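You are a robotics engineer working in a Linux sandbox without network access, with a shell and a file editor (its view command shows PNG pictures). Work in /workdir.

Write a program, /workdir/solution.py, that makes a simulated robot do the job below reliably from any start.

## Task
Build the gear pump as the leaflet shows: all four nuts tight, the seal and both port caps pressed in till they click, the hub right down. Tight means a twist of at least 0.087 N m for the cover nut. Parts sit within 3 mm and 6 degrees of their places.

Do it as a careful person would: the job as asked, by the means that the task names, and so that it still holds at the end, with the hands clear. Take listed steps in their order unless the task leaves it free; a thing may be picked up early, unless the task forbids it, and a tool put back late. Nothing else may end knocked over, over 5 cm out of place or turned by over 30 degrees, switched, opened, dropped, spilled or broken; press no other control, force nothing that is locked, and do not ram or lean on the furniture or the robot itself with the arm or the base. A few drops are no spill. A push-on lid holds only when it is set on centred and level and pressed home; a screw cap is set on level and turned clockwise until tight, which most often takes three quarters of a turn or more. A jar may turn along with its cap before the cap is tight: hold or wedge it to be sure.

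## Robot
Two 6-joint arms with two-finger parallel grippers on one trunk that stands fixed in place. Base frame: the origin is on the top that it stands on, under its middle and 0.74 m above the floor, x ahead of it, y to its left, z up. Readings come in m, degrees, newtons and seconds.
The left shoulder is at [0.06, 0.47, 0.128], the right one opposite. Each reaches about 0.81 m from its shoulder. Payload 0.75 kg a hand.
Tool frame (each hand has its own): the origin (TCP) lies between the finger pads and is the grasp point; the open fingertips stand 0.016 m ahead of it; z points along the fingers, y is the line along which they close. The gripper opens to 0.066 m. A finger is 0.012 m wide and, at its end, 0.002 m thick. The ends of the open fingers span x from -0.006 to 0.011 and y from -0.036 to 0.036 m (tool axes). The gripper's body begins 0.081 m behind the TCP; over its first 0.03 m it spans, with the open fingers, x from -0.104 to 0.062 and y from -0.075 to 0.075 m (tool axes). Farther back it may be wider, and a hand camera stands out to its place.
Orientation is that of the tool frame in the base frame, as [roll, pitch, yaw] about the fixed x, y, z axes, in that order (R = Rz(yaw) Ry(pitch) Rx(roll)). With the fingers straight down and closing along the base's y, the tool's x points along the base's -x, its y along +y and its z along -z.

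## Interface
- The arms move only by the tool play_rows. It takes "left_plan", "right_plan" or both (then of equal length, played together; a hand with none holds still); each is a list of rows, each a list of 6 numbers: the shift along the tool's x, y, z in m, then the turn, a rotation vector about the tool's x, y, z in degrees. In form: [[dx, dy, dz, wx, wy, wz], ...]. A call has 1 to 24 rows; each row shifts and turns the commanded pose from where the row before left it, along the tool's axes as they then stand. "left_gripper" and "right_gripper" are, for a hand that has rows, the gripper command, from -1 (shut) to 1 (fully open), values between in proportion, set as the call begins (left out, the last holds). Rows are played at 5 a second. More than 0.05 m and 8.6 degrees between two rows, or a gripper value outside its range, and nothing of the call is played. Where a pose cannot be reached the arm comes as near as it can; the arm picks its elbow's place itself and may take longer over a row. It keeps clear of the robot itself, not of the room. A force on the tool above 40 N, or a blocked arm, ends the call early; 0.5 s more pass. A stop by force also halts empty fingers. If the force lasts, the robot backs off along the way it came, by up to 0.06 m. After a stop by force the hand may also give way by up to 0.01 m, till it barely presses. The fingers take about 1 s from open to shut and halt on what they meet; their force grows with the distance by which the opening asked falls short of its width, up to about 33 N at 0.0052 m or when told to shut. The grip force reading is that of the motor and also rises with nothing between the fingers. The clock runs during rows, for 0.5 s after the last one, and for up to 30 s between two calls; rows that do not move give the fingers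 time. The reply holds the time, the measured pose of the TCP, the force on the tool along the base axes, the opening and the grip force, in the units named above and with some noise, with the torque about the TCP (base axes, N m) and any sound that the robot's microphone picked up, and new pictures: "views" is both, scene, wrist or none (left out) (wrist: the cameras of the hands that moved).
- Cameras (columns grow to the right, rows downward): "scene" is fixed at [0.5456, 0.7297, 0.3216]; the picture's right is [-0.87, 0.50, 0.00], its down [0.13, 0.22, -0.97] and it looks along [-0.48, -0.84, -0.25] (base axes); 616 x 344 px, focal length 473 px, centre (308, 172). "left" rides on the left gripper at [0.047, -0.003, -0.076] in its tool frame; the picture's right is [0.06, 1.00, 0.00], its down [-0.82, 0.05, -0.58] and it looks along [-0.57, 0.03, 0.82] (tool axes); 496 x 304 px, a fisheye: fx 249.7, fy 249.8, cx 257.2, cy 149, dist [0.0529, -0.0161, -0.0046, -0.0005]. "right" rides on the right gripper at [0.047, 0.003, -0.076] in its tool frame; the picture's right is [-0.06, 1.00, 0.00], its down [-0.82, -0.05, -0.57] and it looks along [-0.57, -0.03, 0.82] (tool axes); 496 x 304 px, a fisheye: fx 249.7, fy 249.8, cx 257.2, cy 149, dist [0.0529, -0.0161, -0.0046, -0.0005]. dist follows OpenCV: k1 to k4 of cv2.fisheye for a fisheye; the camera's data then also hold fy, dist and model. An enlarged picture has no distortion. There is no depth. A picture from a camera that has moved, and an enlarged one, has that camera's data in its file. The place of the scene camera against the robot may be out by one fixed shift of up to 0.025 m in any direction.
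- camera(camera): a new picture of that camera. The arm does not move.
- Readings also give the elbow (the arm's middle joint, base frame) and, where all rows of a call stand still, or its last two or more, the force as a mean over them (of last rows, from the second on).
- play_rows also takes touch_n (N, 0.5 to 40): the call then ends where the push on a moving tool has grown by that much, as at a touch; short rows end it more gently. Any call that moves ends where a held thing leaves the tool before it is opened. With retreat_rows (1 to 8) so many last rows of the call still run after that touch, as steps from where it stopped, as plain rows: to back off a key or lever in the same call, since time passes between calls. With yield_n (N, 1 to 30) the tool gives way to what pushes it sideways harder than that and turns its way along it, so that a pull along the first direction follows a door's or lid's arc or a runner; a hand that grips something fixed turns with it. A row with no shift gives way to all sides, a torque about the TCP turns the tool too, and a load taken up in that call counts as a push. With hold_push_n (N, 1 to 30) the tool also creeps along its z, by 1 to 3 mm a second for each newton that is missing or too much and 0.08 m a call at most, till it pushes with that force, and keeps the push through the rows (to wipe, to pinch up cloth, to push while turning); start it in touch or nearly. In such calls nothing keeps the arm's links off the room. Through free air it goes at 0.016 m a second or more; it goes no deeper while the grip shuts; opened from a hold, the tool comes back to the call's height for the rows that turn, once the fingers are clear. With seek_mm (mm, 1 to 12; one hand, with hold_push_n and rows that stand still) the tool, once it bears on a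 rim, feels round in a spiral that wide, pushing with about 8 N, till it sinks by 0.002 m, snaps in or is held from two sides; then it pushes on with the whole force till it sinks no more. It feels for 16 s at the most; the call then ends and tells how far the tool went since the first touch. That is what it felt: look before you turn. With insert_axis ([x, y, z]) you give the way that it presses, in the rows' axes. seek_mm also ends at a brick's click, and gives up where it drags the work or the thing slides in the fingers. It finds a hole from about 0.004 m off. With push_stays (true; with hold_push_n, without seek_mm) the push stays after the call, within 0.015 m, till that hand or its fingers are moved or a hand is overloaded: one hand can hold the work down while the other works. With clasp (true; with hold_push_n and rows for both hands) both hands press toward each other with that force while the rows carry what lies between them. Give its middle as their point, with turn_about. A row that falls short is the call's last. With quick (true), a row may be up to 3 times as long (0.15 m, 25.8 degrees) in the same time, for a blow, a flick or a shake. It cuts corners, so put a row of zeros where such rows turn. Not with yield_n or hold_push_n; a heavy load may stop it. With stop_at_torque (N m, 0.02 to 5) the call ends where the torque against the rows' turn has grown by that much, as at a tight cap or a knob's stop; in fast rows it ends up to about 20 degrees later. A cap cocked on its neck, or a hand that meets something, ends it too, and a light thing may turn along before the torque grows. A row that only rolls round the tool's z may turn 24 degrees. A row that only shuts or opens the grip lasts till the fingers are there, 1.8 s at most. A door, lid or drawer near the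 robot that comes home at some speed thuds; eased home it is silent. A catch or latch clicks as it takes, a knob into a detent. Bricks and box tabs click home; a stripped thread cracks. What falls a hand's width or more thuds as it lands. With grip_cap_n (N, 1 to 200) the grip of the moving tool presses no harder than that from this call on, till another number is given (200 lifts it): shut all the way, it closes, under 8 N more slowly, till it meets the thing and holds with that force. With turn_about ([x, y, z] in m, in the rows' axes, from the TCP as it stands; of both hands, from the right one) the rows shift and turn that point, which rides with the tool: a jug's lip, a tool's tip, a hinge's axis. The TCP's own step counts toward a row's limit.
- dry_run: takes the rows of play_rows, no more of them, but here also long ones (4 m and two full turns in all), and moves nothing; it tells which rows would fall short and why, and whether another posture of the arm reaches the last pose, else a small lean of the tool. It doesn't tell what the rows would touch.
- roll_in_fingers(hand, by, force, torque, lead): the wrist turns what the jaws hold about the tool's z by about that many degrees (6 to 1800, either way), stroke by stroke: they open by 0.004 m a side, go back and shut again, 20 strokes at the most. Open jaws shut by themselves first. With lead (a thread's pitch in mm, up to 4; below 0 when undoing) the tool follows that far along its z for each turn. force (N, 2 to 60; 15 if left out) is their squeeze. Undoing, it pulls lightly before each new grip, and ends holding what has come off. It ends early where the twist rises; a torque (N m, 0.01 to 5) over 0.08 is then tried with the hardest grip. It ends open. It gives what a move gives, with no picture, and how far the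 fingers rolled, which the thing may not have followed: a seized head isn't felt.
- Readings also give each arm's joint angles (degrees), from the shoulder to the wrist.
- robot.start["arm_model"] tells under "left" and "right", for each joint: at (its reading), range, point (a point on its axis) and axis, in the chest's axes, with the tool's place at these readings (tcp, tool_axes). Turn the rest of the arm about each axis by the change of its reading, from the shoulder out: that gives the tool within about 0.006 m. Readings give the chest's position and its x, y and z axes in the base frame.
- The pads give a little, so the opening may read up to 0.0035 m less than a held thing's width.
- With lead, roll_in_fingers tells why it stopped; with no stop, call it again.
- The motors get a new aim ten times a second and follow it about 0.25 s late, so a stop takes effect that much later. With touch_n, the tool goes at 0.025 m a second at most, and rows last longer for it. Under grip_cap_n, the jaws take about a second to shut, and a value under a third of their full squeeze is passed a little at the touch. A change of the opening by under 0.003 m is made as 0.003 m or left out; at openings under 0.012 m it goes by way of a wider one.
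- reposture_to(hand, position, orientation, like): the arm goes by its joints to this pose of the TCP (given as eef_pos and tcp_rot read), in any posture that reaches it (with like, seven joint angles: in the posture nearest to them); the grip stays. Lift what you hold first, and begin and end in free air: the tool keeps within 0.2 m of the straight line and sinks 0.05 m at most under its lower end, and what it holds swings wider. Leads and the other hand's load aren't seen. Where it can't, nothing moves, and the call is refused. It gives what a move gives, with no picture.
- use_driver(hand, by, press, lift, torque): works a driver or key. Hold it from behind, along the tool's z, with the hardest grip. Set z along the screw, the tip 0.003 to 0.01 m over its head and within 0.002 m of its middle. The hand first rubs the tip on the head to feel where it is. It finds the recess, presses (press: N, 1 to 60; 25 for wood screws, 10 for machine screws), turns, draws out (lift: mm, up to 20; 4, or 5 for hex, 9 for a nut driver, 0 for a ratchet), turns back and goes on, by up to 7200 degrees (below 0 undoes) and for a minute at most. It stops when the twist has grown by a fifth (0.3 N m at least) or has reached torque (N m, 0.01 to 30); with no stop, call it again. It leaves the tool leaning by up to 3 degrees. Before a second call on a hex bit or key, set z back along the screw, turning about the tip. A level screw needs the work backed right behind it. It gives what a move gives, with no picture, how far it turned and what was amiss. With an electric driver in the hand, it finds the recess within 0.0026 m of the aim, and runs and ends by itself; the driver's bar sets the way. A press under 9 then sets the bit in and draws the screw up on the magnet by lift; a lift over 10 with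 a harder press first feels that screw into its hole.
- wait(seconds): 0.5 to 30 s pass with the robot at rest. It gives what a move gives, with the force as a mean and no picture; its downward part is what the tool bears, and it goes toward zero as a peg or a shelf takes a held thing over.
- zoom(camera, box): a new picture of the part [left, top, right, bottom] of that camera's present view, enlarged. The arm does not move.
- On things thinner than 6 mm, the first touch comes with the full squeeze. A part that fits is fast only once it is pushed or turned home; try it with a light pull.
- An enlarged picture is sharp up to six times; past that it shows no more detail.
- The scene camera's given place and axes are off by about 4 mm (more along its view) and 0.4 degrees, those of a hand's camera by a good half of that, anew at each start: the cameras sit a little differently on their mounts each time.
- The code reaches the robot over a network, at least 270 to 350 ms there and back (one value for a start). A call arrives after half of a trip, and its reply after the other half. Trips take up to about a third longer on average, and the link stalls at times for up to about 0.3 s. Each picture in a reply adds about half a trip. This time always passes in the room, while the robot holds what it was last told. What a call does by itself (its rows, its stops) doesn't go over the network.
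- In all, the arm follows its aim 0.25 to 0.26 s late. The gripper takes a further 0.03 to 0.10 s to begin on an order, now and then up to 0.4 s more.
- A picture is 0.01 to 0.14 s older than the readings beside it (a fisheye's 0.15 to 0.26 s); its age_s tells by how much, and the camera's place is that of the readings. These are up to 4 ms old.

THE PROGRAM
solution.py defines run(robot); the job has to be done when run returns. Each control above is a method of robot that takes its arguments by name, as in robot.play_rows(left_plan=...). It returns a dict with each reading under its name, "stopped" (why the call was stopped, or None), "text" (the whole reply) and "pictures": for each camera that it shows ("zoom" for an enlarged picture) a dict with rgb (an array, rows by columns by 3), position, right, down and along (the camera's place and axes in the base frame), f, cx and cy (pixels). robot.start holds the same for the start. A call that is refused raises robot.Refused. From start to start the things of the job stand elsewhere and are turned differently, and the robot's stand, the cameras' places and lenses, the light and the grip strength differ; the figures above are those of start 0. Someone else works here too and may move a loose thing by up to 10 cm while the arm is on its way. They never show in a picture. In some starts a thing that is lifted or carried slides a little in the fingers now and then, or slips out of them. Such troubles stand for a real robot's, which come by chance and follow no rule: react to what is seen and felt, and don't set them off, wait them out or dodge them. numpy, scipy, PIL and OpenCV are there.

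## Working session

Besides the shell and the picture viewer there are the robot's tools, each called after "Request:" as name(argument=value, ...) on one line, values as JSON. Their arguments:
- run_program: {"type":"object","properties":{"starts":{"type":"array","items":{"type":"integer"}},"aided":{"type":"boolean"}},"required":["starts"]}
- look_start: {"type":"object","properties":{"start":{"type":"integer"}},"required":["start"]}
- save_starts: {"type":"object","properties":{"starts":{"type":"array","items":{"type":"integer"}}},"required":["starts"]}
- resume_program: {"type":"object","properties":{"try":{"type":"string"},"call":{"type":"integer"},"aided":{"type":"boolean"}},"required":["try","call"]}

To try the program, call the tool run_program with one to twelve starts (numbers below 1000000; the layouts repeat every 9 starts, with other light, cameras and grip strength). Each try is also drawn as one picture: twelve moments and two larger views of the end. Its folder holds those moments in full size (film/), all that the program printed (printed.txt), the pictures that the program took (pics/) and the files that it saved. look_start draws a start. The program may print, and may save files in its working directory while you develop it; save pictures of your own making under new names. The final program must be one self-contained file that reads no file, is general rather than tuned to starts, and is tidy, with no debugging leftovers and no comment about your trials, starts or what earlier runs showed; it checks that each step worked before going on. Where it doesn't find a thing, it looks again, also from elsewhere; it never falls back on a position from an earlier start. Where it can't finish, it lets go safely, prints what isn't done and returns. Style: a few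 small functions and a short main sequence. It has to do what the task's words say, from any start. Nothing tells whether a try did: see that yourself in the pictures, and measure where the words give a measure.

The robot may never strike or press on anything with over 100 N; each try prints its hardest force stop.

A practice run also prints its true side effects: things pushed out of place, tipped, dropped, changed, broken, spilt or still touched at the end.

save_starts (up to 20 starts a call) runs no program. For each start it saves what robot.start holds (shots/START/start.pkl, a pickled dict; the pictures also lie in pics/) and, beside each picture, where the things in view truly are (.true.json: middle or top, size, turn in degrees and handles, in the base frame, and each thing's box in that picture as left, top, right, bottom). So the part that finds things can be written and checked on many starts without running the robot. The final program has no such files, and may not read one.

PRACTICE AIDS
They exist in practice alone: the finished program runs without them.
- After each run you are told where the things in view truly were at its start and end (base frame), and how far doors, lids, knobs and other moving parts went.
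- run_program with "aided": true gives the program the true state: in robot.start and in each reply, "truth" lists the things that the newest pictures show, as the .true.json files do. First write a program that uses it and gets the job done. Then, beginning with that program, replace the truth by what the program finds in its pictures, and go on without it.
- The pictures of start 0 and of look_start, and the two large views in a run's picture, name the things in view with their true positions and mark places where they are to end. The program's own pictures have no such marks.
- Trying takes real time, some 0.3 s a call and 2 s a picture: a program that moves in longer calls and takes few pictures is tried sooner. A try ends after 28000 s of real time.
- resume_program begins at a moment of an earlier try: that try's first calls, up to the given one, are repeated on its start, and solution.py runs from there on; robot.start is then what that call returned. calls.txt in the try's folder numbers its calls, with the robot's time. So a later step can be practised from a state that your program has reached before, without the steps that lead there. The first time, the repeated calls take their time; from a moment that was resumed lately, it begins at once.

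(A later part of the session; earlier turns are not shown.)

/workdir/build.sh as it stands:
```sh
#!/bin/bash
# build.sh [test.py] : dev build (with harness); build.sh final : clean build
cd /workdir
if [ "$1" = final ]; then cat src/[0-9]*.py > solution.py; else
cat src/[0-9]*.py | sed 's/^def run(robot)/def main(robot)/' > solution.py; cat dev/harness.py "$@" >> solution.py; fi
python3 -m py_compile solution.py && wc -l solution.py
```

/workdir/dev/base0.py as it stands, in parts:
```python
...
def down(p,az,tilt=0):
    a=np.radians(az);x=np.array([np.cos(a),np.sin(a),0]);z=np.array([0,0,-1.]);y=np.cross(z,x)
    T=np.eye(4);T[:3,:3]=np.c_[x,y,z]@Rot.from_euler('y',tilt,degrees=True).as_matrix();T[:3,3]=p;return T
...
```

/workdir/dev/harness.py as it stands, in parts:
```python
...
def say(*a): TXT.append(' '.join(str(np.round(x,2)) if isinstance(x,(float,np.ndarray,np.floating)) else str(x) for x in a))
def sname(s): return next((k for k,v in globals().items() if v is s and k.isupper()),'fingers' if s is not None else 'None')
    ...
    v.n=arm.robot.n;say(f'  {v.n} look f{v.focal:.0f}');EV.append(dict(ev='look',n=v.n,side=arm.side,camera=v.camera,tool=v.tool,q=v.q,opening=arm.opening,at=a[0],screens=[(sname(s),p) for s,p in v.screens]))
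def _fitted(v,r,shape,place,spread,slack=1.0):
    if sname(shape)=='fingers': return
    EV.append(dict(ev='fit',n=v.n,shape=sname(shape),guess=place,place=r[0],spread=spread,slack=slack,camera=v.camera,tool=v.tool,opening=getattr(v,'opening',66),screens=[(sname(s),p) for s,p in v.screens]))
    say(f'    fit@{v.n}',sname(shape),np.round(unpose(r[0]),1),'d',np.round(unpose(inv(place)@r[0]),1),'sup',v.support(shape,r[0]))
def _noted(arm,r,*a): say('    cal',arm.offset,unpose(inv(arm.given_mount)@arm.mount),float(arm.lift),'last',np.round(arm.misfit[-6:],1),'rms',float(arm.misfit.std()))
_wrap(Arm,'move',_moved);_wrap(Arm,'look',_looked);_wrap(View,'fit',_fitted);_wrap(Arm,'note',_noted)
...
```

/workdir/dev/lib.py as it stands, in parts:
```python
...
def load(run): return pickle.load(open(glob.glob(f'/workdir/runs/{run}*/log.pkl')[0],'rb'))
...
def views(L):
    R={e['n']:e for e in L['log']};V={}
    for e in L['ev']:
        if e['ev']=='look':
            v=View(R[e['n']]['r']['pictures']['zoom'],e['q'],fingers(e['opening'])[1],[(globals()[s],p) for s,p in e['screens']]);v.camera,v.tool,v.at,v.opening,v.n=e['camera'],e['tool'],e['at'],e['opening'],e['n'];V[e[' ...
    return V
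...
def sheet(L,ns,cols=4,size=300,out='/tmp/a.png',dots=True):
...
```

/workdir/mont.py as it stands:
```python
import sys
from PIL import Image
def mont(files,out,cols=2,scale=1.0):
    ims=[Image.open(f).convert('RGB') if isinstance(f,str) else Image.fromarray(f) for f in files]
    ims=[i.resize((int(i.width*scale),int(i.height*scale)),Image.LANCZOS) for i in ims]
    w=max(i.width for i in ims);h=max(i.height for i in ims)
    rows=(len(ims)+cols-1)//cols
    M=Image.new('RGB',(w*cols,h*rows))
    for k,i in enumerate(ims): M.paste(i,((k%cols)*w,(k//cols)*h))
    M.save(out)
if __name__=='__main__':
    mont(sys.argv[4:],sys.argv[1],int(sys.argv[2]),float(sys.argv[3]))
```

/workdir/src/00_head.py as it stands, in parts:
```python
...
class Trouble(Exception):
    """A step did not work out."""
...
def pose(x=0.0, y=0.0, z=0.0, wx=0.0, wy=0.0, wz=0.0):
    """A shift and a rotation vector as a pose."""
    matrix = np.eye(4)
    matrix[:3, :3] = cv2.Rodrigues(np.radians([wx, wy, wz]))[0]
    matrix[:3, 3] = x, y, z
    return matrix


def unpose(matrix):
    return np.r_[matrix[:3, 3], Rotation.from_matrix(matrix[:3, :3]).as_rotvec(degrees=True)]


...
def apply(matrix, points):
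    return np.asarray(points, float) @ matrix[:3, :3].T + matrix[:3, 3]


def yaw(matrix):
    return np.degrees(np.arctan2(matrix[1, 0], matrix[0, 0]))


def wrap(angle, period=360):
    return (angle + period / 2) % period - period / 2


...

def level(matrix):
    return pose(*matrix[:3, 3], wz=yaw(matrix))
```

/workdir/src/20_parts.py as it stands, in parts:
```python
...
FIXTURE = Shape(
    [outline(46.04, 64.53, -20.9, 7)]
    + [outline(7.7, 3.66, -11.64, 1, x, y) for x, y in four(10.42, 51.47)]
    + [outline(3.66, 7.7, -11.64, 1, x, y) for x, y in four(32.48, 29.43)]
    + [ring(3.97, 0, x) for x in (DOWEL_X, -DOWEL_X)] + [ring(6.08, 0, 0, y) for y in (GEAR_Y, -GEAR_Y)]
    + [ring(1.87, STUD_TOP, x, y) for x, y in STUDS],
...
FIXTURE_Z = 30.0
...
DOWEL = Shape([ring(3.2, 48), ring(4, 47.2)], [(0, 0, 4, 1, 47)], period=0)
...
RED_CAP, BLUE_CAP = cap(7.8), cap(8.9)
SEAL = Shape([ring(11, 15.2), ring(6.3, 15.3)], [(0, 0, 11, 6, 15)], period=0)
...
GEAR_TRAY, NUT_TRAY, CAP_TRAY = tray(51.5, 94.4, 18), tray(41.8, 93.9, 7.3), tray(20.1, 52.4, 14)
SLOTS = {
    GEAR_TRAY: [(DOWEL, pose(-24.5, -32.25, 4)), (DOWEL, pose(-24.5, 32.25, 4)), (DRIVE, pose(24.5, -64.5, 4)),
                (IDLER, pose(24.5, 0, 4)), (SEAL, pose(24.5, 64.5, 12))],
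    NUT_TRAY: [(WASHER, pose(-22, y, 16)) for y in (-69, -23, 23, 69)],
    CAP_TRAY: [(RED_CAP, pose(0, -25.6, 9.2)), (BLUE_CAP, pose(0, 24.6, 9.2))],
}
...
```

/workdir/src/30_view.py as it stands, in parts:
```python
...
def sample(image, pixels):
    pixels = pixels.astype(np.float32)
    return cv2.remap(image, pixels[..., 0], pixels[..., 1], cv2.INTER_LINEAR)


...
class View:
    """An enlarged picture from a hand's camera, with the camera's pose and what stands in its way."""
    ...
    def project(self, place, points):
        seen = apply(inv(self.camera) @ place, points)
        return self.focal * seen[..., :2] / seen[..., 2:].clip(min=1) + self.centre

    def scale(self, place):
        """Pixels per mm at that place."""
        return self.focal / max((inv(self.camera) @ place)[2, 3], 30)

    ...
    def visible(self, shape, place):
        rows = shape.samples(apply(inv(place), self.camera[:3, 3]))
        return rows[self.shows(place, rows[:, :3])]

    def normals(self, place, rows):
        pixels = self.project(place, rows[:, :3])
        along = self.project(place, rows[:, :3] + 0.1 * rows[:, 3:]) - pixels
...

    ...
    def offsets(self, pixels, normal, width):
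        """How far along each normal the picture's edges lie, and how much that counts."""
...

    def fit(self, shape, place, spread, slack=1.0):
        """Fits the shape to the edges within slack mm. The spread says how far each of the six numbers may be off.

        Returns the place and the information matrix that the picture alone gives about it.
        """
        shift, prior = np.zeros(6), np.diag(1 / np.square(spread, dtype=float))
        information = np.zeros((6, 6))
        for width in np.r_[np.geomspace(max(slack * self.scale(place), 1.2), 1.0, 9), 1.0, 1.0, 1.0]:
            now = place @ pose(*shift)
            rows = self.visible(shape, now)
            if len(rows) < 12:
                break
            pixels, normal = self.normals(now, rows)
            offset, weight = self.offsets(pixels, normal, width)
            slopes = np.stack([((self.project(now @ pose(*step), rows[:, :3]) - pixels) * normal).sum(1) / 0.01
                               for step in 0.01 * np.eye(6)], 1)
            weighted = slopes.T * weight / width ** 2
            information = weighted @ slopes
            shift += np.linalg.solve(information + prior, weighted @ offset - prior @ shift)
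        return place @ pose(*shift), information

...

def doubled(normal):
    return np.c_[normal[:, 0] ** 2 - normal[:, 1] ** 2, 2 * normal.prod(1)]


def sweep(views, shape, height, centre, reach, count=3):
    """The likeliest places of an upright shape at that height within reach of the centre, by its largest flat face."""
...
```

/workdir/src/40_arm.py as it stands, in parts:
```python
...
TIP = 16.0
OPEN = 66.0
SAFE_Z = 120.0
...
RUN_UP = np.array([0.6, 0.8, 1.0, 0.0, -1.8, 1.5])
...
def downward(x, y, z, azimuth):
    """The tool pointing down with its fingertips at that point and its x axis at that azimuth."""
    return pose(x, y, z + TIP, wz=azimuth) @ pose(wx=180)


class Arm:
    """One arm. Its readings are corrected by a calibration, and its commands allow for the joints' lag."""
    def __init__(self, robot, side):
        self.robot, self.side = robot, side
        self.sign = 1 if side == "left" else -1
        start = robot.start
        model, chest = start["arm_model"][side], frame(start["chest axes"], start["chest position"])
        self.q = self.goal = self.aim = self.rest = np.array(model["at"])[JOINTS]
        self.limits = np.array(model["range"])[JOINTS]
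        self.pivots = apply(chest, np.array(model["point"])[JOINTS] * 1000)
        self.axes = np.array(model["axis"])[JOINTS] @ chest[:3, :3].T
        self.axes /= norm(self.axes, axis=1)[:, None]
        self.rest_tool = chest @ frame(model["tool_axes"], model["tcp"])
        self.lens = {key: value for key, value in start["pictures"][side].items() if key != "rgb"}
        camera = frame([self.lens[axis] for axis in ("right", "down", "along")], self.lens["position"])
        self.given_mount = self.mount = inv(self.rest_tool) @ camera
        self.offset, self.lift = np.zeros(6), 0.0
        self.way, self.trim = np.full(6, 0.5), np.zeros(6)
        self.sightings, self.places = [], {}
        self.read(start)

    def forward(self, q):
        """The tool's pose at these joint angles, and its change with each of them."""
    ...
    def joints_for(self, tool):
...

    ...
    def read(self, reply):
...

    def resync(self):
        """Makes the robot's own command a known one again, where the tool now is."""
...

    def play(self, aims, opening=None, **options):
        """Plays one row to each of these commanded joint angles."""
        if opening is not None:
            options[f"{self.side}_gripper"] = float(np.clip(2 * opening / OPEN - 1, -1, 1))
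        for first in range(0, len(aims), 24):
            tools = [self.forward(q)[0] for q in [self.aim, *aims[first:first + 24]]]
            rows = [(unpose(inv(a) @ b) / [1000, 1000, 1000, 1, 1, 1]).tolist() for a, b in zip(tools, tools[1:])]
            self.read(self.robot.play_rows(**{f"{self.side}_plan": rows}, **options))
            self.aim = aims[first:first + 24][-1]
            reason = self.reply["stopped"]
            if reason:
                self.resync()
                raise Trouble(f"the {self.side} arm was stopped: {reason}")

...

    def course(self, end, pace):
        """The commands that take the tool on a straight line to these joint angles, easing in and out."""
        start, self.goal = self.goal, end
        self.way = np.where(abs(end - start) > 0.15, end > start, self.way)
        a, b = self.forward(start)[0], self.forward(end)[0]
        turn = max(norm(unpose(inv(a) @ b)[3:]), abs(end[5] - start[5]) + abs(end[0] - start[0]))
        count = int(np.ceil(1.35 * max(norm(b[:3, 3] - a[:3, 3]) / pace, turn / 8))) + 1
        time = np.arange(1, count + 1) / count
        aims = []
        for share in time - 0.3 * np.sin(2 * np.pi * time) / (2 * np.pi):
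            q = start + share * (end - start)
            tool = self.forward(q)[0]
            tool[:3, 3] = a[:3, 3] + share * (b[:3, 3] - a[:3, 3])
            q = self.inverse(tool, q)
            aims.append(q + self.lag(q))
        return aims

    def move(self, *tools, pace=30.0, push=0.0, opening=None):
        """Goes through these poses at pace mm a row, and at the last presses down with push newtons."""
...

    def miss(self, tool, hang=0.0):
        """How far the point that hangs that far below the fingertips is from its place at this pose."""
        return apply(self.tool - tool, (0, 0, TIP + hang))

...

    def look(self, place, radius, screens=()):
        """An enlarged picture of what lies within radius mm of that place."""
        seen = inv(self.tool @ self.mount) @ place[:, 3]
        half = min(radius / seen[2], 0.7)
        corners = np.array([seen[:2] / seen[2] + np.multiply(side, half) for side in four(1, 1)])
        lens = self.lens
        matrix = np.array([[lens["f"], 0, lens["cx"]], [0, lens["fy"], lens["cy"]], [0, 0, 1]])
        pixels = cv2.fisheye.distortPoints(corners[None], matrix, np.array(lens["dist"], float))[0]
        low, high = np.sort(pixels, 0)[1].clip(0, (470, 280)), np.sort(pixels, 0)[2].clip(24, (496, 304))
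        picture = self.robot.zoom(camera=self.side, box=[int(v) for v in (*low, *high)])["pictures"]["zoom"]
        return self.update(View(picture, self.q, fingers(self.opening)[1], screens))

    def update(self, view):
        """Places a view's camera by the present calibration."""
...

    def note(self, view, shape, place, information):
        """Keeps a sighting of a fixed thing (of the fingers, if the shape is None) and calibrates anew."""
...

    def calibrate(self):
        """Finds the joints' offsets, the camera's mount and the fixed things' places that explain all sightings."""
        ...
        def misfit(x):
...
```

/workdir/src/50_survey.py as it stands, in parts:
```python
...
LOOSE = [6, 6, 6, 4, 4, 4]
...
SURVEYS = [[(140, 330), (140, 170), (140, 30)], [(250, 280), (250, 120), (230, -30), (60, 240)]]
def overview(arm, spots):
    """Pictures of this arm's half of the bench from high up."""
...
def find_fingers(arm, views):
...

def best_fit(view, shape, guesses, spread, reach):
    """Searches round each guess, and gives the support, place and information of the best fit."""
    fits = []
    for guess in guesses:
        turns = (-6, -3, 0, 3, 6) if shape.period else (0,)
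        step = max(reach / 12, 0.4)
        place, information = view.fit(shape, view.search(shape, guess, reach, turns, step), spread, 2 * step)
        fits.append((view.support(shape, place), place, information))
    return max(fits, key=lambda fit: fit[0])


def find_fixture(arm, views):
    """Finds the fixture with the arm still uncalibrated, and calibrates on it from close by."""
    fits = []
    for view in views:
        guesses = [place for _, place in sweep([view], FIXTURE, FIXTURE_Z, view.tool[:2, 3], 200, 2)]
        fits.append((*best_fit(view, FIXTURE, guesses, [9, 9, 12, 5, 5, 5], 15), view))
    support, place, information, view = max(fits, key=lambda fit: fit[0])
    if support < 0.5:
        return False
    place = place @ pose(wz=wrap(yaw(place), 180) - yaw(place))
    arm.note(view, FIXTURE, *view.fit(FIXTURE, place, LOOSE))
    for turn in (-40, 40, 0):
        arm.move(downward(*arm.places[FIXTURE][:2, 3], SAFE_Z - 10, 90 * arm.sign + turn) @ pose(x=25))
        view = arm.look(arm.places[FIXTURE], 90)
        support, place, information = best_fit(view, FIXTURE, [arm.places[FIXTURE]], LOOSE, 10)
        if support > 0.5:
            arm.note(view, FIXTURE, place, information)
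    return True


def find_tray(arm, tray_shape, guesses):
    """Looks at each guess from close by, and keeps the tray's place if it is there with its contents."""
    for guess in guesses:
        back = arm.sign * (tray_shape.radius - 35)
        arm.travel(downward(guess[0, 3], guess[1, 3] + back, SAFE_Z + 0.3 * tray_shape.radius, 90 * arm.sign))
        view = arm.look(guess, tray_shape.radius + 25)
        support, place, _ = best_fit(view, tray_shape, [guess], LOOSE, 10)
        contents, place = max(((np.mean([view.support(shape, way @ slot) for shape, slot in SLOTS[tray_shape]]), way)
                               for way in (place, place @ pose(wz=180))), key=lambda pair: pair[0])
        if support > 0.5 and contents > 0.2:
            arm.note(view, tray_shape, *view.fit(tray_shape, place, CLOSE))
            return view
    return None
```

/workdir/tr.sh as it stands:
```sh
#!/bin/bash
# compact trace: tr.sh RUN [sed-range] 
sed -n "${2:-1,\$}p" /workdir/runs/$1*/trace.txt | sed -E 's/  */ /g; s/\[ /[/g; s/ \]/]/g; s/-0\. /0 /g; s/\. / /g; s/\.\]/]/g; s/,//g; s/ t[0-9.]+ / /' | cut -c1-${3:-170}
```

View /tmp/a.png

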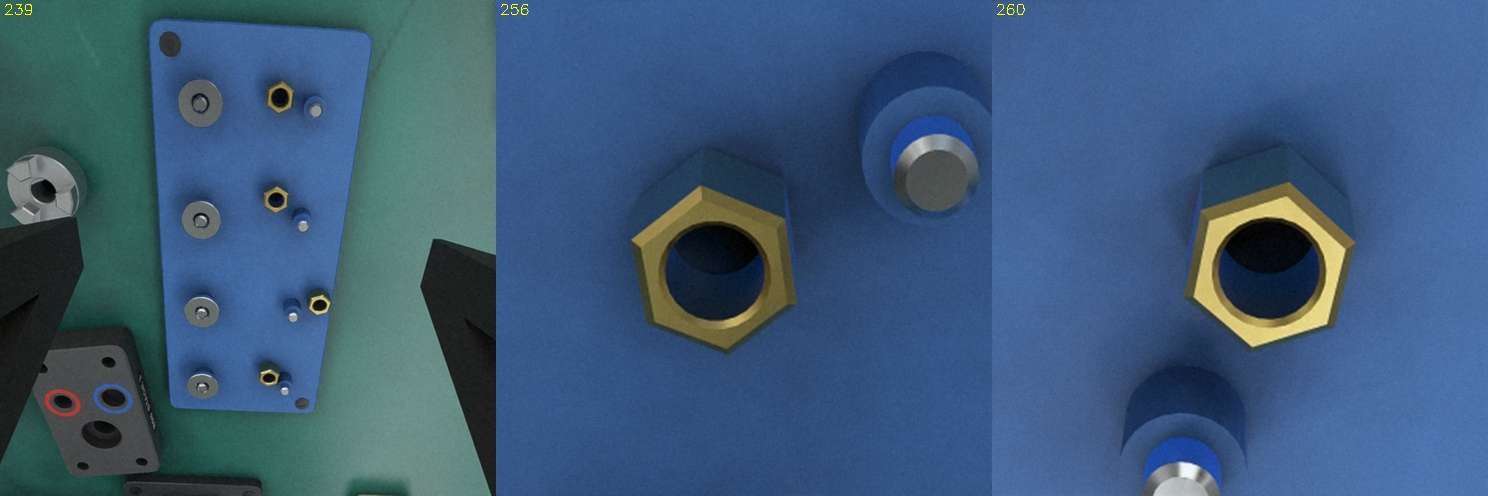

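```bash
cd /workdir && python3 - <<'EOF'
import re
p='src/30_view.py';s=open(p).read()
a=s.index('    def fit(self');b=s.index('def doubled')
s=s[:a]+'''    def fit(self, shape, place, spread, slack=1.0, about=None):
        """Fits the shape to the edges within slack mm, and gives its place and the picture's information matrix.

        The spread says how far each of the six numbers may be off, in the shape's own frame or in that of about.
        """
        about = place if about is None else about
        inside = inv(about) @ place
        shift, prior = np.zeros(6), np.diag(1 / np.square(spread, dtype=float))
        information = np.zeros((6, 6))
        for width in np.r_[np.geomspace(max(slack * self.scale(place), 1.2), 1.0, 9), 1.0, 1.0, 1.0]:
            now = about @ pose(*shift)
            rows = self.visible(shape, now @ inside)
            if len(rows) < 12:
                break
            pixels, normal = self.normals(now @ inside, rows)
            offset, weight = self.offsets(pixels, normal, width)
            slopes = np.stack([((self.project(now @ pose(*step) @ inside, rows[:, :3]) - pixels) * normal).sum(1) / 0.01
                               for step in 0.01 * np.eye(6)], 1)
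            weighted = slopes.T * weight / width ** 2
            information = weighted @ slopes
            shift += np.linalg.solve(information + prior, weighted @ offset - prior @ shift)
        return about @ pose(*shift) @ inside, information

    def search(self, shape, guesses, spread, reach, about=None, count=4):
        """Slides each guess by up to reach mm, fits the likeliest, and gives the best one's support and place.

        The guesses slide in the level plane, or in the x-y plane of about.
        """
        step = max(reach / 12, 0.4)
        blurred = cv2.GaussianBlur(self.field, (0, 0), max(0.6 * step * self.scale(guesses[0]), 0.5))
        ticks = np.arange(-reach, reach + 0.01, step)
        shifts = np.array([(x, y, 0) for x in ticks for y in ticks]) @ (np.eye(3) if about is None else about[:3, :3].T)
        leads = []
        for guess in guesses:
            rows = self.visible(shape, guess)
            if len(rows) >= 12:
                rows = rows[np.unique(np.linspace(0, len(rows) - 1, 160).astype(int))]
                pixels = self.project(np.eye(4), shifts[:, None] + apply(guess, rows[:, :3]))
                score = (sample(blurred, pixels) * doubled(self.normals(guess, rows)[1])).sum(2).mean(1)
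                leads.append((score.max(), pose(*shifts[score.argmax()]) @ guess))
        places = [self.fit(shape, place, spread, 2 * step, about)[0] for _, place in sorted(leads, key=first)[-count:]]
        return max([(self.support(shape, place), place) for place in places], key=first, default=(0.0, guesses[0]))


'''+s[b:]
open(p,'w').write(s)
p='src/00_head.py';s=open(p).read()
s=s.replace('''def level(matrix):
    return pose(*matrix[:3, 3], wz=yaw(matrix))
''','''def level(matrix):
    return pose(*matrix[:3, 3], wz=yaw(matrix))


def variants(place, turns=(0,), rises=(0,)):
    return [pose(z=rise) @ place @ pose(wz=turn) for turn in turns for rise in rises]


def first(items):
    return items[0]
''')
open(p,'w').write(s)
p='src/40_arm.py';s=open(p).read()
a=s.index('    def play(self');b=s.index('    def course(')
s=s[:a]+'''    def send(self, rows, opening=None):
        if opening is not None:
            self.command = float(np.clip(2 * opening / OPEN - 1, -1, 1))
        self.read(self.robot.play_rows(**{f"{self.side}_plan": rows, f"{self.side}_gripper": self.command}))
        reason = self.reply["stopped"]
        if reason:
            self.resync()
            raise Trouble(f"the {self.side} arm was stopped: {reason}")

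    def play(self, aims, opening=None):
        """Plays one row to each of these commanded joint angles."""
        for start in range(0, len(aims), 24):
            tools = [self.forward(q)[0] for q in [self.aim, *aims[start:start + 24]]]
            self.send([(unpose(inv(a) @ b) / [1000, 1000, 1000, 1, 1, 1]).tolist() for a, b in zip(tools, tools[1:])],
                      opening)
            self.aim = aims[start:start + 24][-1]

    def grip(self, opening):
        self.play([self.aim], opening)

    def roll(self, by):
        """Turns the last joint alone, clockwise as seen from behind the hand."""
        count = int(np.ceil(abs(by) / 23))
        self.send([[0, 0, 0, 0, 0, by / count]] * count + [[0] * 6])
        change = np.r_[np.zeros(5), by * np.sign(self.axes[5] @ self.rest_tool[:3, 2])]
        self.aim, self.goal = self.aim + change, self.goal + change

'''+s[b:]
s=s.replace('''        self.sightings, self.places = [], {}
''','''        self.sightings, self.places = [], {}
        self.command, self.part, self.held = 1.0, None, None
''')
a=s.index('    def miss(self');b=s.index('    def look(')
s=s[:a]+'''    def miss(self, tool):
        """How far the fingertips, or the foot of what they hold, are from their place at this pose."""
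        return apply(self.tool - tool, self.held[:3, 3] if self.part else (0, 0, TIP))

    def arrive(self, tool, tolerance=0.7):
        """Comes down to the pose with every joint moving the same way each time, till it is met closely."""
        goal = self.joints_for(tool)
        for attempt in range(6):
            aims = self.course(goal - RUN_UP, 15) + self.course(goal, 2.5)
            self.play(aims + aims[-1:])
            if norm(self.miss(tool) * (1, 1, 0.5)) < tolerance * (1 + attempt / 5):
                break
            self.trim += 0.6 * (goal - self.q).clip(-0.8, 0.8)

    def travel(self, tool, opening=None):
        """Goes up, across in front of the trunk and down."""
        height = SAFE_Z + (max(self.held[2, 3], TIP) if self.part else TIP)
        here, there = [pose(z=max(height - end[2, 3], 0)) @ end for end in (self.tool, tool)]
        stops = [here] if here[2, 3] > self.tool[2, 3] + 1 else []
        back, front = sorted((here, there), key=lambda end: end[0, 3])
        if back[0, 3] < 100 and front[0, 3] - back[0, 3] > 40:
            stops.append(pose(x=0.8 * (front[0, 3] - back[0, 3])) @ back)
        if there[2, 3] > tool[2, 3] + 1:
            stops.append(there)
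        self.move(*stops, tool, opening=opening)

'''+s[b:]
open(p,'w').write(s)
p='src/50_survey.py';s=open(p).read()
a=s.index('def best_fit(')
s=s[:a]+'''def find_fixture(arm, views):
    """Finds the fixture with the arm still uncalibrated, and calibrates on it from close by."""
    fits = []
    for view in views:
        for _, guess in sweep([view], FIXTURE, FIXTURE_Z, view.tool[:2, 3], 200, 2):
            fits.append((*view.search(FIXTURE, variants(guess, range(-6, 7, 2), (-8, 0, 8)), [9, 9, 12, 5, 5, 5], 15), view))
    support, place, view = max(fits, key=first)
    if support < 0.5:
        return False
    arm.note(view, FIXTURE, *view.fit(FIXTURE, place @ pose(wz=wrap(yaw(place), 180) - yaw(place)), LOOSE))
    for turn in (-40, 40, 0):
        arm.arrive(downward(*arm.places[FIXTURE][:2, 3], SAFE_Z - 10, 90 * arm.sign + turn) @ pose(x=25), 3)
        view = arm.look(arm.places[FIXTURE], 90)
        support, place = view.search(FIXTURE, variants(arm.places[FIXTURE], range(-4, 5, 2), (-4, 0, 4)), LOOSE, 10)
        if support > 0.5:
            arm.note(view, FIXTURE, *view.fit(FIXTURE, place, LOOSE))
    return True


def find_tray(arm, tray_shape, views):
    """Looks from close by where the tray seems to be, and keeps its place if it is there with its contents."""
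    for _, guess in sweep([arm.update(view) for view in views], tray_shape, 0, (130, 170 * arm.sign), 230, 3):
        back = arm.sign * (tray_shape.radius - 35)
        tool = downward(guess[0, 3], guess[1, 3] + back, SAFE_Z + 0.3 * tray_shape.radius, 90 * arm.sign)
        arm.travel(pose(z=8) @ tool)
        arm.arrive(tool, 3)
        view = arm.look(guess, tray_shape.radius + 25)
        support, place = view.search(tray_shape, variants(guess, np.arange(-4.5, 5, 1.5), (-4, 0, 4)), LOOSE, 10, count=8)
        contents, place = max(((np.mean([view.support(shape, way @ slot) for shape, slot in SLOTS[tray_shape]]), way)
                               for way in variants(place, (0, 180))), key=first)
        if support > 0.5 and contents > 0.2:
            arm.note(view, tray_shape, *view.fit(tray_shape, place, LOOSE))
            return True
    return False
'''
open(p,'w').write(s)
p='dev/harness.py';s=open(p).read()
a=s.index('def _fitted');b=s.index('def _noted')
s=s[:a]+'''DEPTH=[0]
def _rec(v,shape,guess,place,tag):
    EV.append(dict(ev='fit',n=v.n,shape=sname(shape),guess=guess,place=place,camera=v.camera,tool=v.tool,opening=getattr(v,'opening',66),screens=[(sname(s),p) for s,p in v.screens]))
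    u=unpose(level(place));say(f'    {tag}@{v.n}',sname(shape),np.round(u[[0,1,2,5]],1),'d',np.round(unpose(inv(guess)@place),1),'sup',v.support(shape,place))
def _fitted(v,r,shape,place,*a,**k):
    if sname(shape)!='fingers' and not DEPTH[0]: _rec(v,shape,place,r[0],'fit')
_s0=View.search
def _s1(v,shape,guesses,*a,**k):
    DEPTH[0]+=1
    try: r=_s0(v,shape,guesses,*a,**k)
    finally: DEPTH[0]-=1
    _rec(v,shape,guesses[len(guesses)//2],r[1],'search');return r
View.search=_s1
'''+s[b:]
open(p,'w').write(s)
EOF
cat > dev/u6.py <<'EOF'
def around(arm,place,S,R=20,h=22):
    for t in(-70,0,70):
        T=downward(*place[:2,3],place[2,3]+S.top+h,90*arm.sign+t)
        if t<0: arm.travel(pose(z=8)@T,opening=OPEN)
        arm.arrive(T,3);v=arm.look(place@pose(z=S.top/2),R);v.search(S,[place],[3,3,.5,.2,.2,8],4)
def touch(arm,x,y,z):
    arm.grip(0);arm.travel(downward(x,y,z+25,90*arm.sign));arm.arrive(downward(x,y,z+6,90*arm.sign));arm.move(downward(x,y,z-1,90*arm.sign),pace=1,push=4);say('TOUCH',apply(arm.tool,(0,0,16))[2]-z);arm.move(downward(x,y,z+30,90*arm.sign),pace=5)
def main(robot):
    arm=Arm(robot,'right');arm.resync()
    vs=overview(arm,SURVEYS[0]);print(find_fingers(arm,vs),find_fixture(arm,vs),[find_tray(arm,tr,vs) for tr in(GEAR_TRAY,CAP_TRAY)])
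    F=arm.places[FIXTURE];C=arm.places[CAP_TRAY];G=arm.places[GEAR_TRAY]
    for S,P in((RED_CAP,C@SLOTS[CAP_TRAY][0][1]),(BLUE_CAP,C@SLOTS[CAP_TRAY][1][1]),(SEAL,G@SLOTS[GEAR_TRAY][4][1]),(DOWEL,G@SLOTS[GEAR_TRAY][1][1])): around(arm,P,S,max(S.radius,S.top/2)+8)
    around(arm,C,CAP_TRAY,62,70)
    touch(arm,*(F@pose(0,-30))[:3,3]);touch(arm,*(G@pose(0,32,18))[:3,3]);touch(arm,*(C@pose(0,0,14))[:3,3])
    arm.travel(downward(300,-430,200,-90))
    arm=Arm(robot,'left');arm.resync()
    vs=overview(arm,SURVEYS[0]);print(find_fingers(arm,vs),find_fixture(arm,vs),find_tray(arm,NUT_TRAY,vs));F=arm.places[FIXTURE]
    touch(arm,*(F@pose(0,30))[:3,3]);touch(arm,*(arm.places[NUT_TRAY]@pose(-15,46,8))[:3,3])
    for p,az in(((-39,118,4),65),((-39,118,4),90),((-26,144,4),90),((-39,118,120),65),((97,-23,85),240),((97,52,85),240),((97,52,85),180),((97,-23,85),180),((97,-23,85),130),((97,-23,85),60)):
        T=downward(*p,az);arm.travel(downward(p[0],max(p[1],200) if p[0]<50 else p[1],130,90 if az<100 else 150)) 
        d=unpose(inv(arm.forward(arm.aim)[0])@T)/[1000,1000,1000,1,1,1];say(p,az,robot.dry_run(left_plan=[d.tolist()])['text'][:300])
EOF
./build.sh dev/u6.py
```

```text
751 solution.py
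```

Request:
run_program(starts=[4,5], aided=true)

```text
start 4: the program ran to its end; ended at 208 s after 68 calls; force stops 1, the hardest at 41 N; side effects: gear rear is still touched; picture: runs/020_start4/film.png
truly, at the start (base frame, m): idler gear middle [0.069, -0.21, 0.027], turned 90.0 degrees; dowel pin middle [0.02, -0.242, 0.028], turned 90.0 degrees; wear plate middle [0.169, -0.305, 0.018], turned 87.0 degrees; dowel pin middle [0.02, -0.178, 0.028], turned 90.0 degrees; wear plate middle [0.17, -0.171, 0.018], turned 90.0 degrees; thick washer middle [0.123, 0.171, 0.018], turned 90.0 degrees; thick washer middle [0.123, 0.217, 0.018], turned 90.0 degrees; thick washer middle [0.123, 0.263, 0.018], turned 90.0 degrees; thick washer middle [0.123, 0.309, 0.018], turned 90.0 degrees; gear case middle [0.269, -0.094, 0.01], turned 111.0 degrees; front cover middle [0.002, 0.153, 0.01], turned 67.0 degrees; coupling hub middle [0.033, 0.282, 0.011], turned 89.0 degrees; cover nut middle [0.167, 0.171, 0.021], turned 90.0 degrees; cover nut middle [0.181, 0.23, 0.013], turned 84.0 degrees; cover nut middle [0.175, 0.277, 0.013], turned 70.0 degrees; cover nut middle [0.167, 0.309, 0.021], turned 90.0 degrees
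truly, at the end (base frame, m): idler gear middle [0.069, -0.21, 0.027], turned 90.0 degrees; wear plate middle [0.169, -0.305, 0.018], turned 87.0 degrees; wear plate middle [0.17, -0.171, 0.018], turned 90.0 degrees; thick washer middle [0.123, 0.171, 0.018], turned 90.0 degrees; thick washer middle [0.123, 0.217, 0.018], turned 90.0 degrees; thick washer middle [0.123, 0.263, 0.018], turned 90.0 degrees; thick washer middle [0.123, 0.309, 0.018], turned 90.0 degrees; gear case middle [0.269, -0.094, 0.01], turned 111.0 degrees; front cover middle [0.002, 0.153, 0.01], turned 67.0 degrees; coupling hub middle [0.033, 0.282, 0.011], turned 89.0 degrees; cover nut middle [0.167, 0.171, 0.021], turned 90.0 degrees; cover nut middle [0.181, 0.23, 0.013], turned 84.0 degrees; cover nut middle [0.175, 0.277, 0.013], turned 70.0 degrees; cover nut middle [0.167, 0.309, 0.021], turned 90.0 degrees; port cap middle [0.245, -0.01, 0.018], turned 90.0 degrees; port cap middle [0.245, 0.04, 0.018], turned 90.0 degrees
True True [True, True]
                                           ~~~~~~~~~~^^^^^^^^^^^^^^^^^^^^^^^^^^^^^^^
  File "solution.py", line 676, in g
    r=f(self,*a,**k);after(self,r,*a,**k);return r
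  File "solution.py", line 522, in arrive
    self.play(aims + aims[-1:])
    ~~~~~~~~~^^^^^^^^^^^^^^^^^^
  File "solution.py", line 475, in play
    self.send([(unpose(inv(a) @ b) / [1000, 1000, 1000, 1, 1, 1]).tolist() for a, b in zip(tools, tools[1:])],
    ~~~~~~~~~^^^^^^^^^^^^^^^^^^^^^^^^^^^^^^^^^^^^^^^^^^^^^^^^^^^^^^^^^^^^^^^^^^^^^^^^^^^^^^^^^^^^^^^^^^^^^^^^^
              opening)
              ^^^^^^^^
  File "solution.py", line 469, in send
    raise Trouble(f"the {self.side} arm was stopped: {reason}")
<run_path>.Trouble: the right arm was stopped: stopped in row 11 (right hand): the force on the tool passed its limit at 41 N (the readings are from after the stop); the commanded pose is now the measured one

calls 68 clock 207.8 real 146

start 5: the program ran to its end; ended at 199 s after 67 calls; force stops 1, the hardest at 43 N; side effects: gear rear is still touched; picture: runs/020_start5/film.png
truly, at the start (base frame, m): drive gear middle [0.069, -0.275, 0.045], turned 90.0 degrees; idler gear middle [0.069, -0.21, 0.027], turned 90.0 degrees; dowel pin middle [0.02, -0.242, 0.028], turned 90.0 degrees; wear plate middle [0.17, -0.299, 0.018], turned 90.0 degrees; dowel pin middle [0.02, -0.178, 0.028], turned 90.0 degrees; wear plate middle [0.179, -0.17, 0.018], turned 92.0 degrees; thick washer middle [0.123, 0.171, 0.018], turned 90.0 degrees; thick washer middle [0.123, 0.217, 0.018], turned 90.0 degrees; thick washer middle [0.123, 0.263, 0.018], turned 90.0 degrees; thick washer middle [0.123, 0.309, 0.018], turned 90.0 degrees; gear case middle [0.274, -0.197, 0.01], turned 96.0 degrees; front cover middle [0.012, 0.148, 0.01], turned 69.0 degrees; coupling hub middle [0.001, 0.334, 0.011], turned 100.0 degrees; cover nut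 middle [0.158, 0.178, 0.013], turned 104.0 degrees; cover nut middle [0.172, 0.23, 0.013], turned 78.0 degrees; cover nut middle [0.158, 0.259, 0.013], turned 84.0 degrees
truly, at the end (base frame, m): drive gear middle [0.069, -0.275, 0.045], turned 90.0 degrees; idler gear middle [0.069, -0.21, 0.027], turned 90.0 degrees; dowel pin middle [0.02, -0.242, 0.028], turned 90.0 degrees; wear plate middle [0.17, -0.299, 0.018], turned 90.0 degrees; wear plate middle [0.179, -0.17, 0.018], turned 92.0 degrees; thick washer middle [0.123, 0.171, 0.018], turned 90.0 degrees; thick washer middle [0.123, 0.217, 0.018], turned 90.0 degrees; thick washer middle [0.123, 0.263, 0.018], turned 90.0 degrees; thick washer middle [0.123, 0.309, 0.018], turned 90.0 degrees; gear case middle [0.274, -0.197, 0.01], turned 96.0 degrees; front cover middle [0.012, 0.148, 0.01], turned 69.0 degrees; coupling hub middle [0.001, 0.334, 0.011], turned 100.0 degrees; cover nut middle [0.158, 0.178, 0.013], turned 104.0 degrees; cover nut middle [0.172, 0.23, 0.013], turned 78.0 degrees; cover nut middle [0.158, 0.259, 0.013], turned 84.0 degrees; cover nut middle [0.177, 0.309, 0.013], turned 100.0 degrees
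True True [True, True]
                                           ~~~~~~~~~~^^^^^^^^^^^^^^^^^^^^^^^^^^^^^^^
  File "solution.py", line 676, in g
    r=f(self,*a,**k);after(self,r,*a,**k);return r
  File "solution.py", line 522, in arrive
    self.play(aims + aims[-1:])
    ~~~~~~~~~^^^^^^^^^^^^^^^^^^
  File "solution.py", line 475, in play
    self.send([(unpose(inv(a) @ b) / [1000, 1000, 1000, 1, 1, 1]).tolist() for a, b in zip(tools, tools[1:])],
    ~~~~~~~~~^^^^^^^^^^^^^^^^^^^^^^^^^^^^^^^^^^^^^^^^^^^^^^^^^^^^^^^^^^^^^^^^^^^^^^^^^^^^^^^^^^^^^^^^^^^^^^^^^
              opening)
              ^^^^^^^^
  File "solution.py", line 469, in send
    raise Trouble(f"the {self.side} arm was stopped: {reason}")
<run_path>.Trouble: the right arm was stopped: stopped in row 11 (right hand): the force on the tool passed its limit at 43 N (the readings are from after the stop); the commanded pose is now the measured one

calls 67 clock 198.5 real 144
```

```bash
cd /workdir; ls runs | tail -2; for r in 020_start4 020_start5; do ./tr.sh $r | grep -E "cal|TOUCH|^\(|TRAY|Error|line" | cut -c1-200; done
```

```text
020_start4
020_start5
 cal [0 0 0 0 0 0] [0.55 2.08 1.58 -0.02 -0.01 0.02] 0.0 last [-0.1 0 0 0 0.1 0.1] rms 0.23
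 cal [0 0 0 0 0 0] [0.56 2.09 1.56 -0.02 -0.02 0.01] 0.0 last [0 0 -0.1 0.2 0 0] rms 0.21
 cal [0 0 0 0 0 0] [0.58 2.12 1.52 -0.01 -0.04 0] 0.0 last [0.1 -0.2 -0.3 0.1 0.1 0.1] rms 0.21
 cal [0 -0.02 0.02 -3.17 1.1 0.01] [0.6 2.13 1.52 0 -0.05 0] 0.36 last [0 0 0 -0.1 0 -0] rms 0.27
 cal [0 -0.76 1.06 -3.25 0.64 -1.5] [0.51 2.09 1.52 -0.03 -0.01 0.01] 1.48 last [0 -0.1 0 0.2 -0.1 0.3] rms 0.31
 cal [0 -0.4 0.82 -3.28 0.16 -1.99] [0.5 2.55 1.5 0.33 0.01 0.01] 2.78 last [2.2 -0.6 -0.3 0.6 1.2 0.6] rms 0.76
 cal [0 -0.45 0.7 -3.29 0.32 -1.91] [0.48 2.49 1.5 0.29 0.03 0.01] 1.82 last [-0.7 0.9 -0.1 0.8 0.2 -0.4] rms 0.79
 search@17 GEAR_TRAY [47.6 -214.1 -2.5 -1.5] d [-0.5 -2.1 -2.5 -0.2 -0.1 -1.5] sup 0.93
 fit@17 GEAR_TRAY [47.6 -214.1 -2.5 -1.5] d [0 0 0 0 0 -0] sup 0.93
 cal [0 -0.36 0.35 -3.29 0.57 -1.94] [0.46 2.49 1.5 0.28 0.03 0.01] 1.8 last [0 0 0.1 0.8 0.3 0.1] rms 0.77
 search@21 CAP_TRAY [251.6 9.5 4 -1.5] d [-0.5 -0.6 4 -1.1 -2 -1.5] sup 0.98
 fit@21 CAP_TRAY [251.6 9.5 4.1 -1.5] d [0 0 0.1 0 -0.2 -0] sup 0.98
 cal [0 -0.32 0.23 -3.28 0.65 -1.94] [0.46 2.48 1.5 0.28 0.03 0.01] 0.55 last [0 0 -0.2 2.7 2 0.2] rms 0.85
 search@57 CAP_TRAY [252.2 8.9 2.3 -1.6] d [1 -1.1 0.4 0 -0.1 -0.1] sup 0.96
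 search@59 CAP_TRAY [251.3 9.9 2.3 -1.6] d [0.1 -0.1 0.4 -0.4 -0.1 -0.1] sup 0.98
 search@61 CAP_TRAY [250.6 8.8 2.1 -1.6] d [-0.5 -1.3 0.3 -0.1 0.1 -0.1] sup 0.95
Traceback (most recent call last):
 File "solution.py" line 728 in run
 File "solution.py" line 744 in main
 File "solution.py" line 737 in touch
 arm.grip(0);arm.travel(downward(xyz+2590*arm.sign));arm.arrive(downward(xyz+690*arm.sign));arm.move(downward(xyz-190*arm.sign)pace=1push=4);say('TOUCH'apply(arm.tool(001
 File "solution.py" line 676 in g
 File "solution.py" line 522 in arrive
 File "solution.py" line 475 in play
 File "solution.py" line 469 in send
 cal [0 0 0 0 0 0] [-0.25 1.82 0.02 -0.04 -0.03 -0] 0.0 last [0 0 0 0 0 0.1] rms 0.17
Traceback (most recent call last):
 File "solution.py" line 728 in run
 File "solution.py" line 744 in main
 File "solution.py" line 737 in touch
 arm.grip(0);arm.travel(downward(xyz+2590*arm.sign));arm.arrive(downward(xyz+690*arm.sign));arm.move(downward(xyz-190*arm.sign)pace=1push=4);say('TOUCH'apply(arm.tool(001
 File "solution.py" line 676 in g
 File "solution.py" line 522 in arrive
 File "solution.py" line 475 in play
 File "solution.py" line 469 in send
```

```bash
cd /workdir && ./tr.sh 020_start5 | tail -22 | head -6 | cut -c1-150; ./tr.sh 020_start5 | grep -E "search.*(CAP |SEAL|DOWEL)" ; cat > dev/a1.py <<'EOF'
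from lib import *
L=load('020_start5');V=views(L)
ns=list(V);print(ns)
sheet(L,[ns[k] for k in(8,10,12,14,16,18,21,7)],4,370)
EOF
cd dev && python3 a1.py
```

```text
 try: main(SPY)
 ~~~~^^^^^
 File "solution.py" line 744 in main
 touch(arm*(F@pose(0-30))[:33]);touch(arm*(G@pose(03218))[:33]);touch(arm*(C@pose(0014))[:33])
 ~~~~~^^^^^^^^^^^^^^^^^^^^^^^^^^^^
 File "solution.py" line 737 in touch
 search@24 RED_CAP [242.5 -8.6 9.6 0.8] d [-0.5 -1.6 0.2 -0.2 -0.3 -0] sup 0.61
 search@26 RED_CAP [241.7 -7.7 9.6 0.8] d [-1.3 -0.7 0.2 -0.1 0 -0] sup 0.57
 search@28 RED_CAP [241.4 -8.7 11 0.7] d [-1.6 -1.7 1.7 -0.2 0.2 -0.1] sup 0.71
 search@32 BLUE_CAP [242.8 42.2 8.5 0.8] d [0.5 -1 -0.8 0 0.1 0] sup 0.68
 search@34 BLUE_CAP [241.6 42.8 9.2 0.8] d [-0.7 -0.4 -0.2 -0.2 -0.1 0] sup 0.64
 search@36 BLUE_CAP [241.5 42.4 10.7 0.7] d [-0.8 -0.8 1.4 0 -0.2 -0.1] sup 0.67
 search@40 SEAL [67.8 -147.4 13.2 0.9] d [1 -3.5 1.6 0.1 -0.1 -0.1] sup 0.96
 search@42 SEAL [67 -146.9 13.8 0.9] d [0.2 -3 2.1 0 0 -0.1] sup 0.98
 search@44 SEAL [66.3 -147 13.7 0.9] d [-0.5 -3.1 2 0.1 0.1 -0.1] sup 0.98
 search@48 DOWEL [19.8 -178.9 3.7 1] d [1.5 -1.9 0.1 0.2 0 -0] sup 0.71
 search@50 DOWEL [18.6 -178 3.9 1] d [0.3 -1 0.2 0 0.1 -0] sup 0.54
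 search@52 DOWEL [17.7 -178.8 3.8 1] d [-0.7 -1.8 0.1 0.1 0 -0] sup 0.59
[3, 5, 7, 9, 12, 14, 17, 21, 24, 26, 28, 32, 34, 36, 40, 42, 44, 48, 50, 52, 56, 58, 60]
```

View /tmp/a.png

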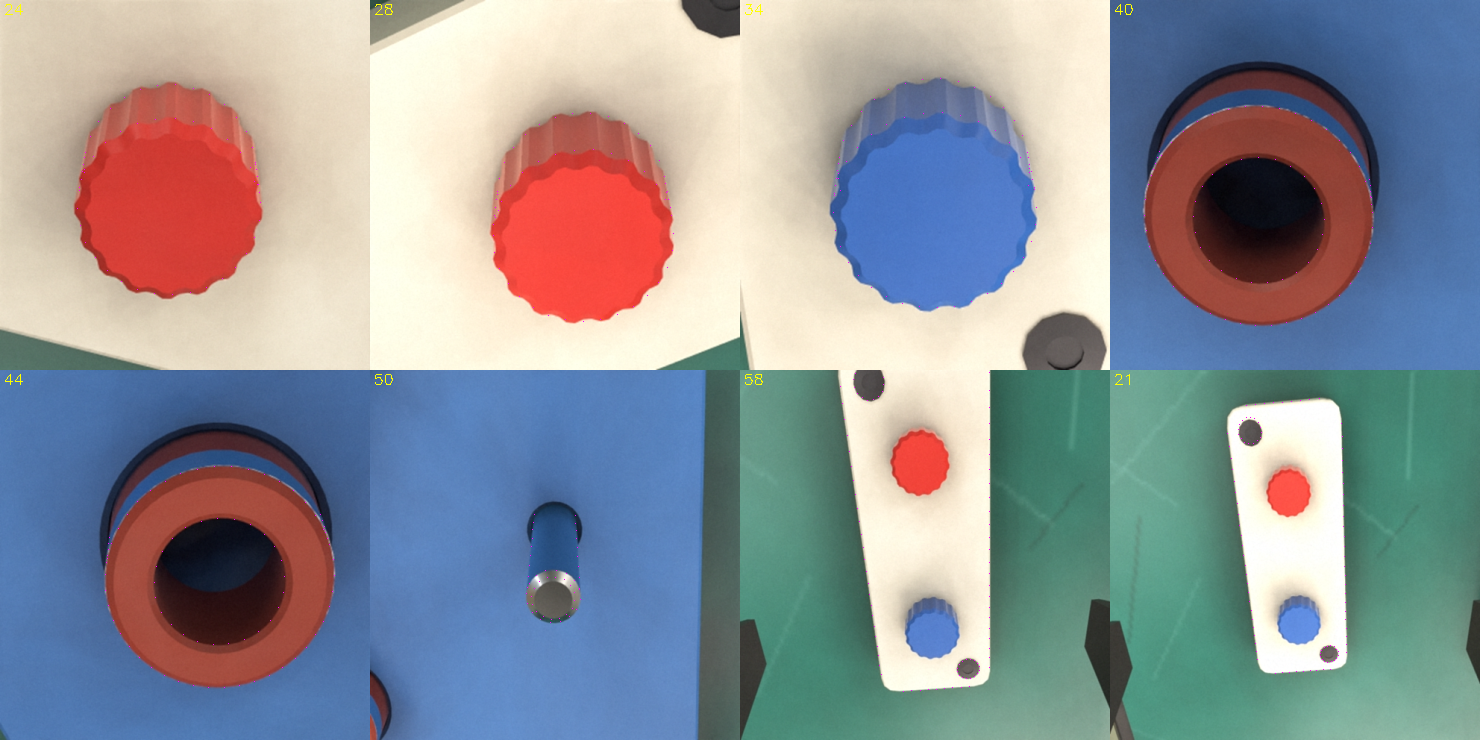

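```bash
cd /workdir && cat > dev/a1.py <<'EOF'
from lib import *
for run,side in(('019','right'),('020_start4','right'),('020_start5','right'),('012','right'),('011','right'),('011','left'),('010','right'),('010','left'),('013','left')):
    try: L=load(run);V=views(L)
    except Exception as x: continue
    class Rb: start=L['start']
    arm=Arm(Rb,side);mine=[e['n'] for e in L['ev'] if e['ev']=='look' and e['side']==side]
    if not mine: continue
    arm.opening=V[mine[0]].opening;find_fingers(arm,[V[n] for n in mine[:3]]);used=[];fs=list(arm.sightings)
    for e in L['ev']:
        if e['ev']=='fit' and e['n'] in mine[:6] and e['shape']=='FIXTURE' and abs(yaw(e['place']))<30 and e['n'] not in used:
            v=V[e['n']];v.camera,v.tool=e['camera'],e['tool']
            if v.support(FIXTURE,e['place'])>.45: used.append(e['n']);arm.note(v,FIXTURE,*v.fit(FIXTURE,e['place'],LOOSE))
    if len(used)<4: continue
    a=arm.misfit.std();m0=unpose(inv(arm.given_mount)@arm.mount)
    W=np.diag([.03,.03,1,1,1,1.])
    arm.sightings=[(q,s,seen,w if s else np.linalg.cholesky(inv(inv(w.T@w)+np.diag([9,9,0,0,0,0]))).T) for q,s,seen,w in arm.sightings];arm.calibrate();arm.calibrate()
    print(run,side,used,round(a,2),round(arm.misfit.std(),2),'fingers at',np.mean([unpose(arm.mount@s[2]) for s in fs],0),m0[3:],unpose(inv(arm.given_mount)@arm.mount)[3:])
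EOF
cd dev && python3 a1.py
```

```text
019 right [5, 9, 11, 13] 1.01 0.52 fingers at [ 1.65 -0.31 -0.    0.06  0.06  0.02] [ 0.44 -0.27 -0.05] [ 0.06 -0.17 -0.01]
020_start4 right [5, 9, 12, 14] 0.79 0.51 fingers at [ 1.13  0.37 -0.01 -0.04  0.03 -0.02] [0.29 0.03 0.01] [ 0.04 -0.04  0.  ]
020_start5 right [5, 7, 9, 12, 14] 0.9 0.74 fingers at [ 1.01  0.27 -0.    0.01 -0.1   0.  ] [ 0.13 -0.02  0.  ] [-0.14 -0.08 -0.  ]
012 right [5, 7, 9, 11, 13] 1.26 1.09 fingers at [ 1.38 -0.   -0.01 -0.21  0.16 -0.11] [0.6  0.18 0.18] [0.26 0.19 0.19]
```

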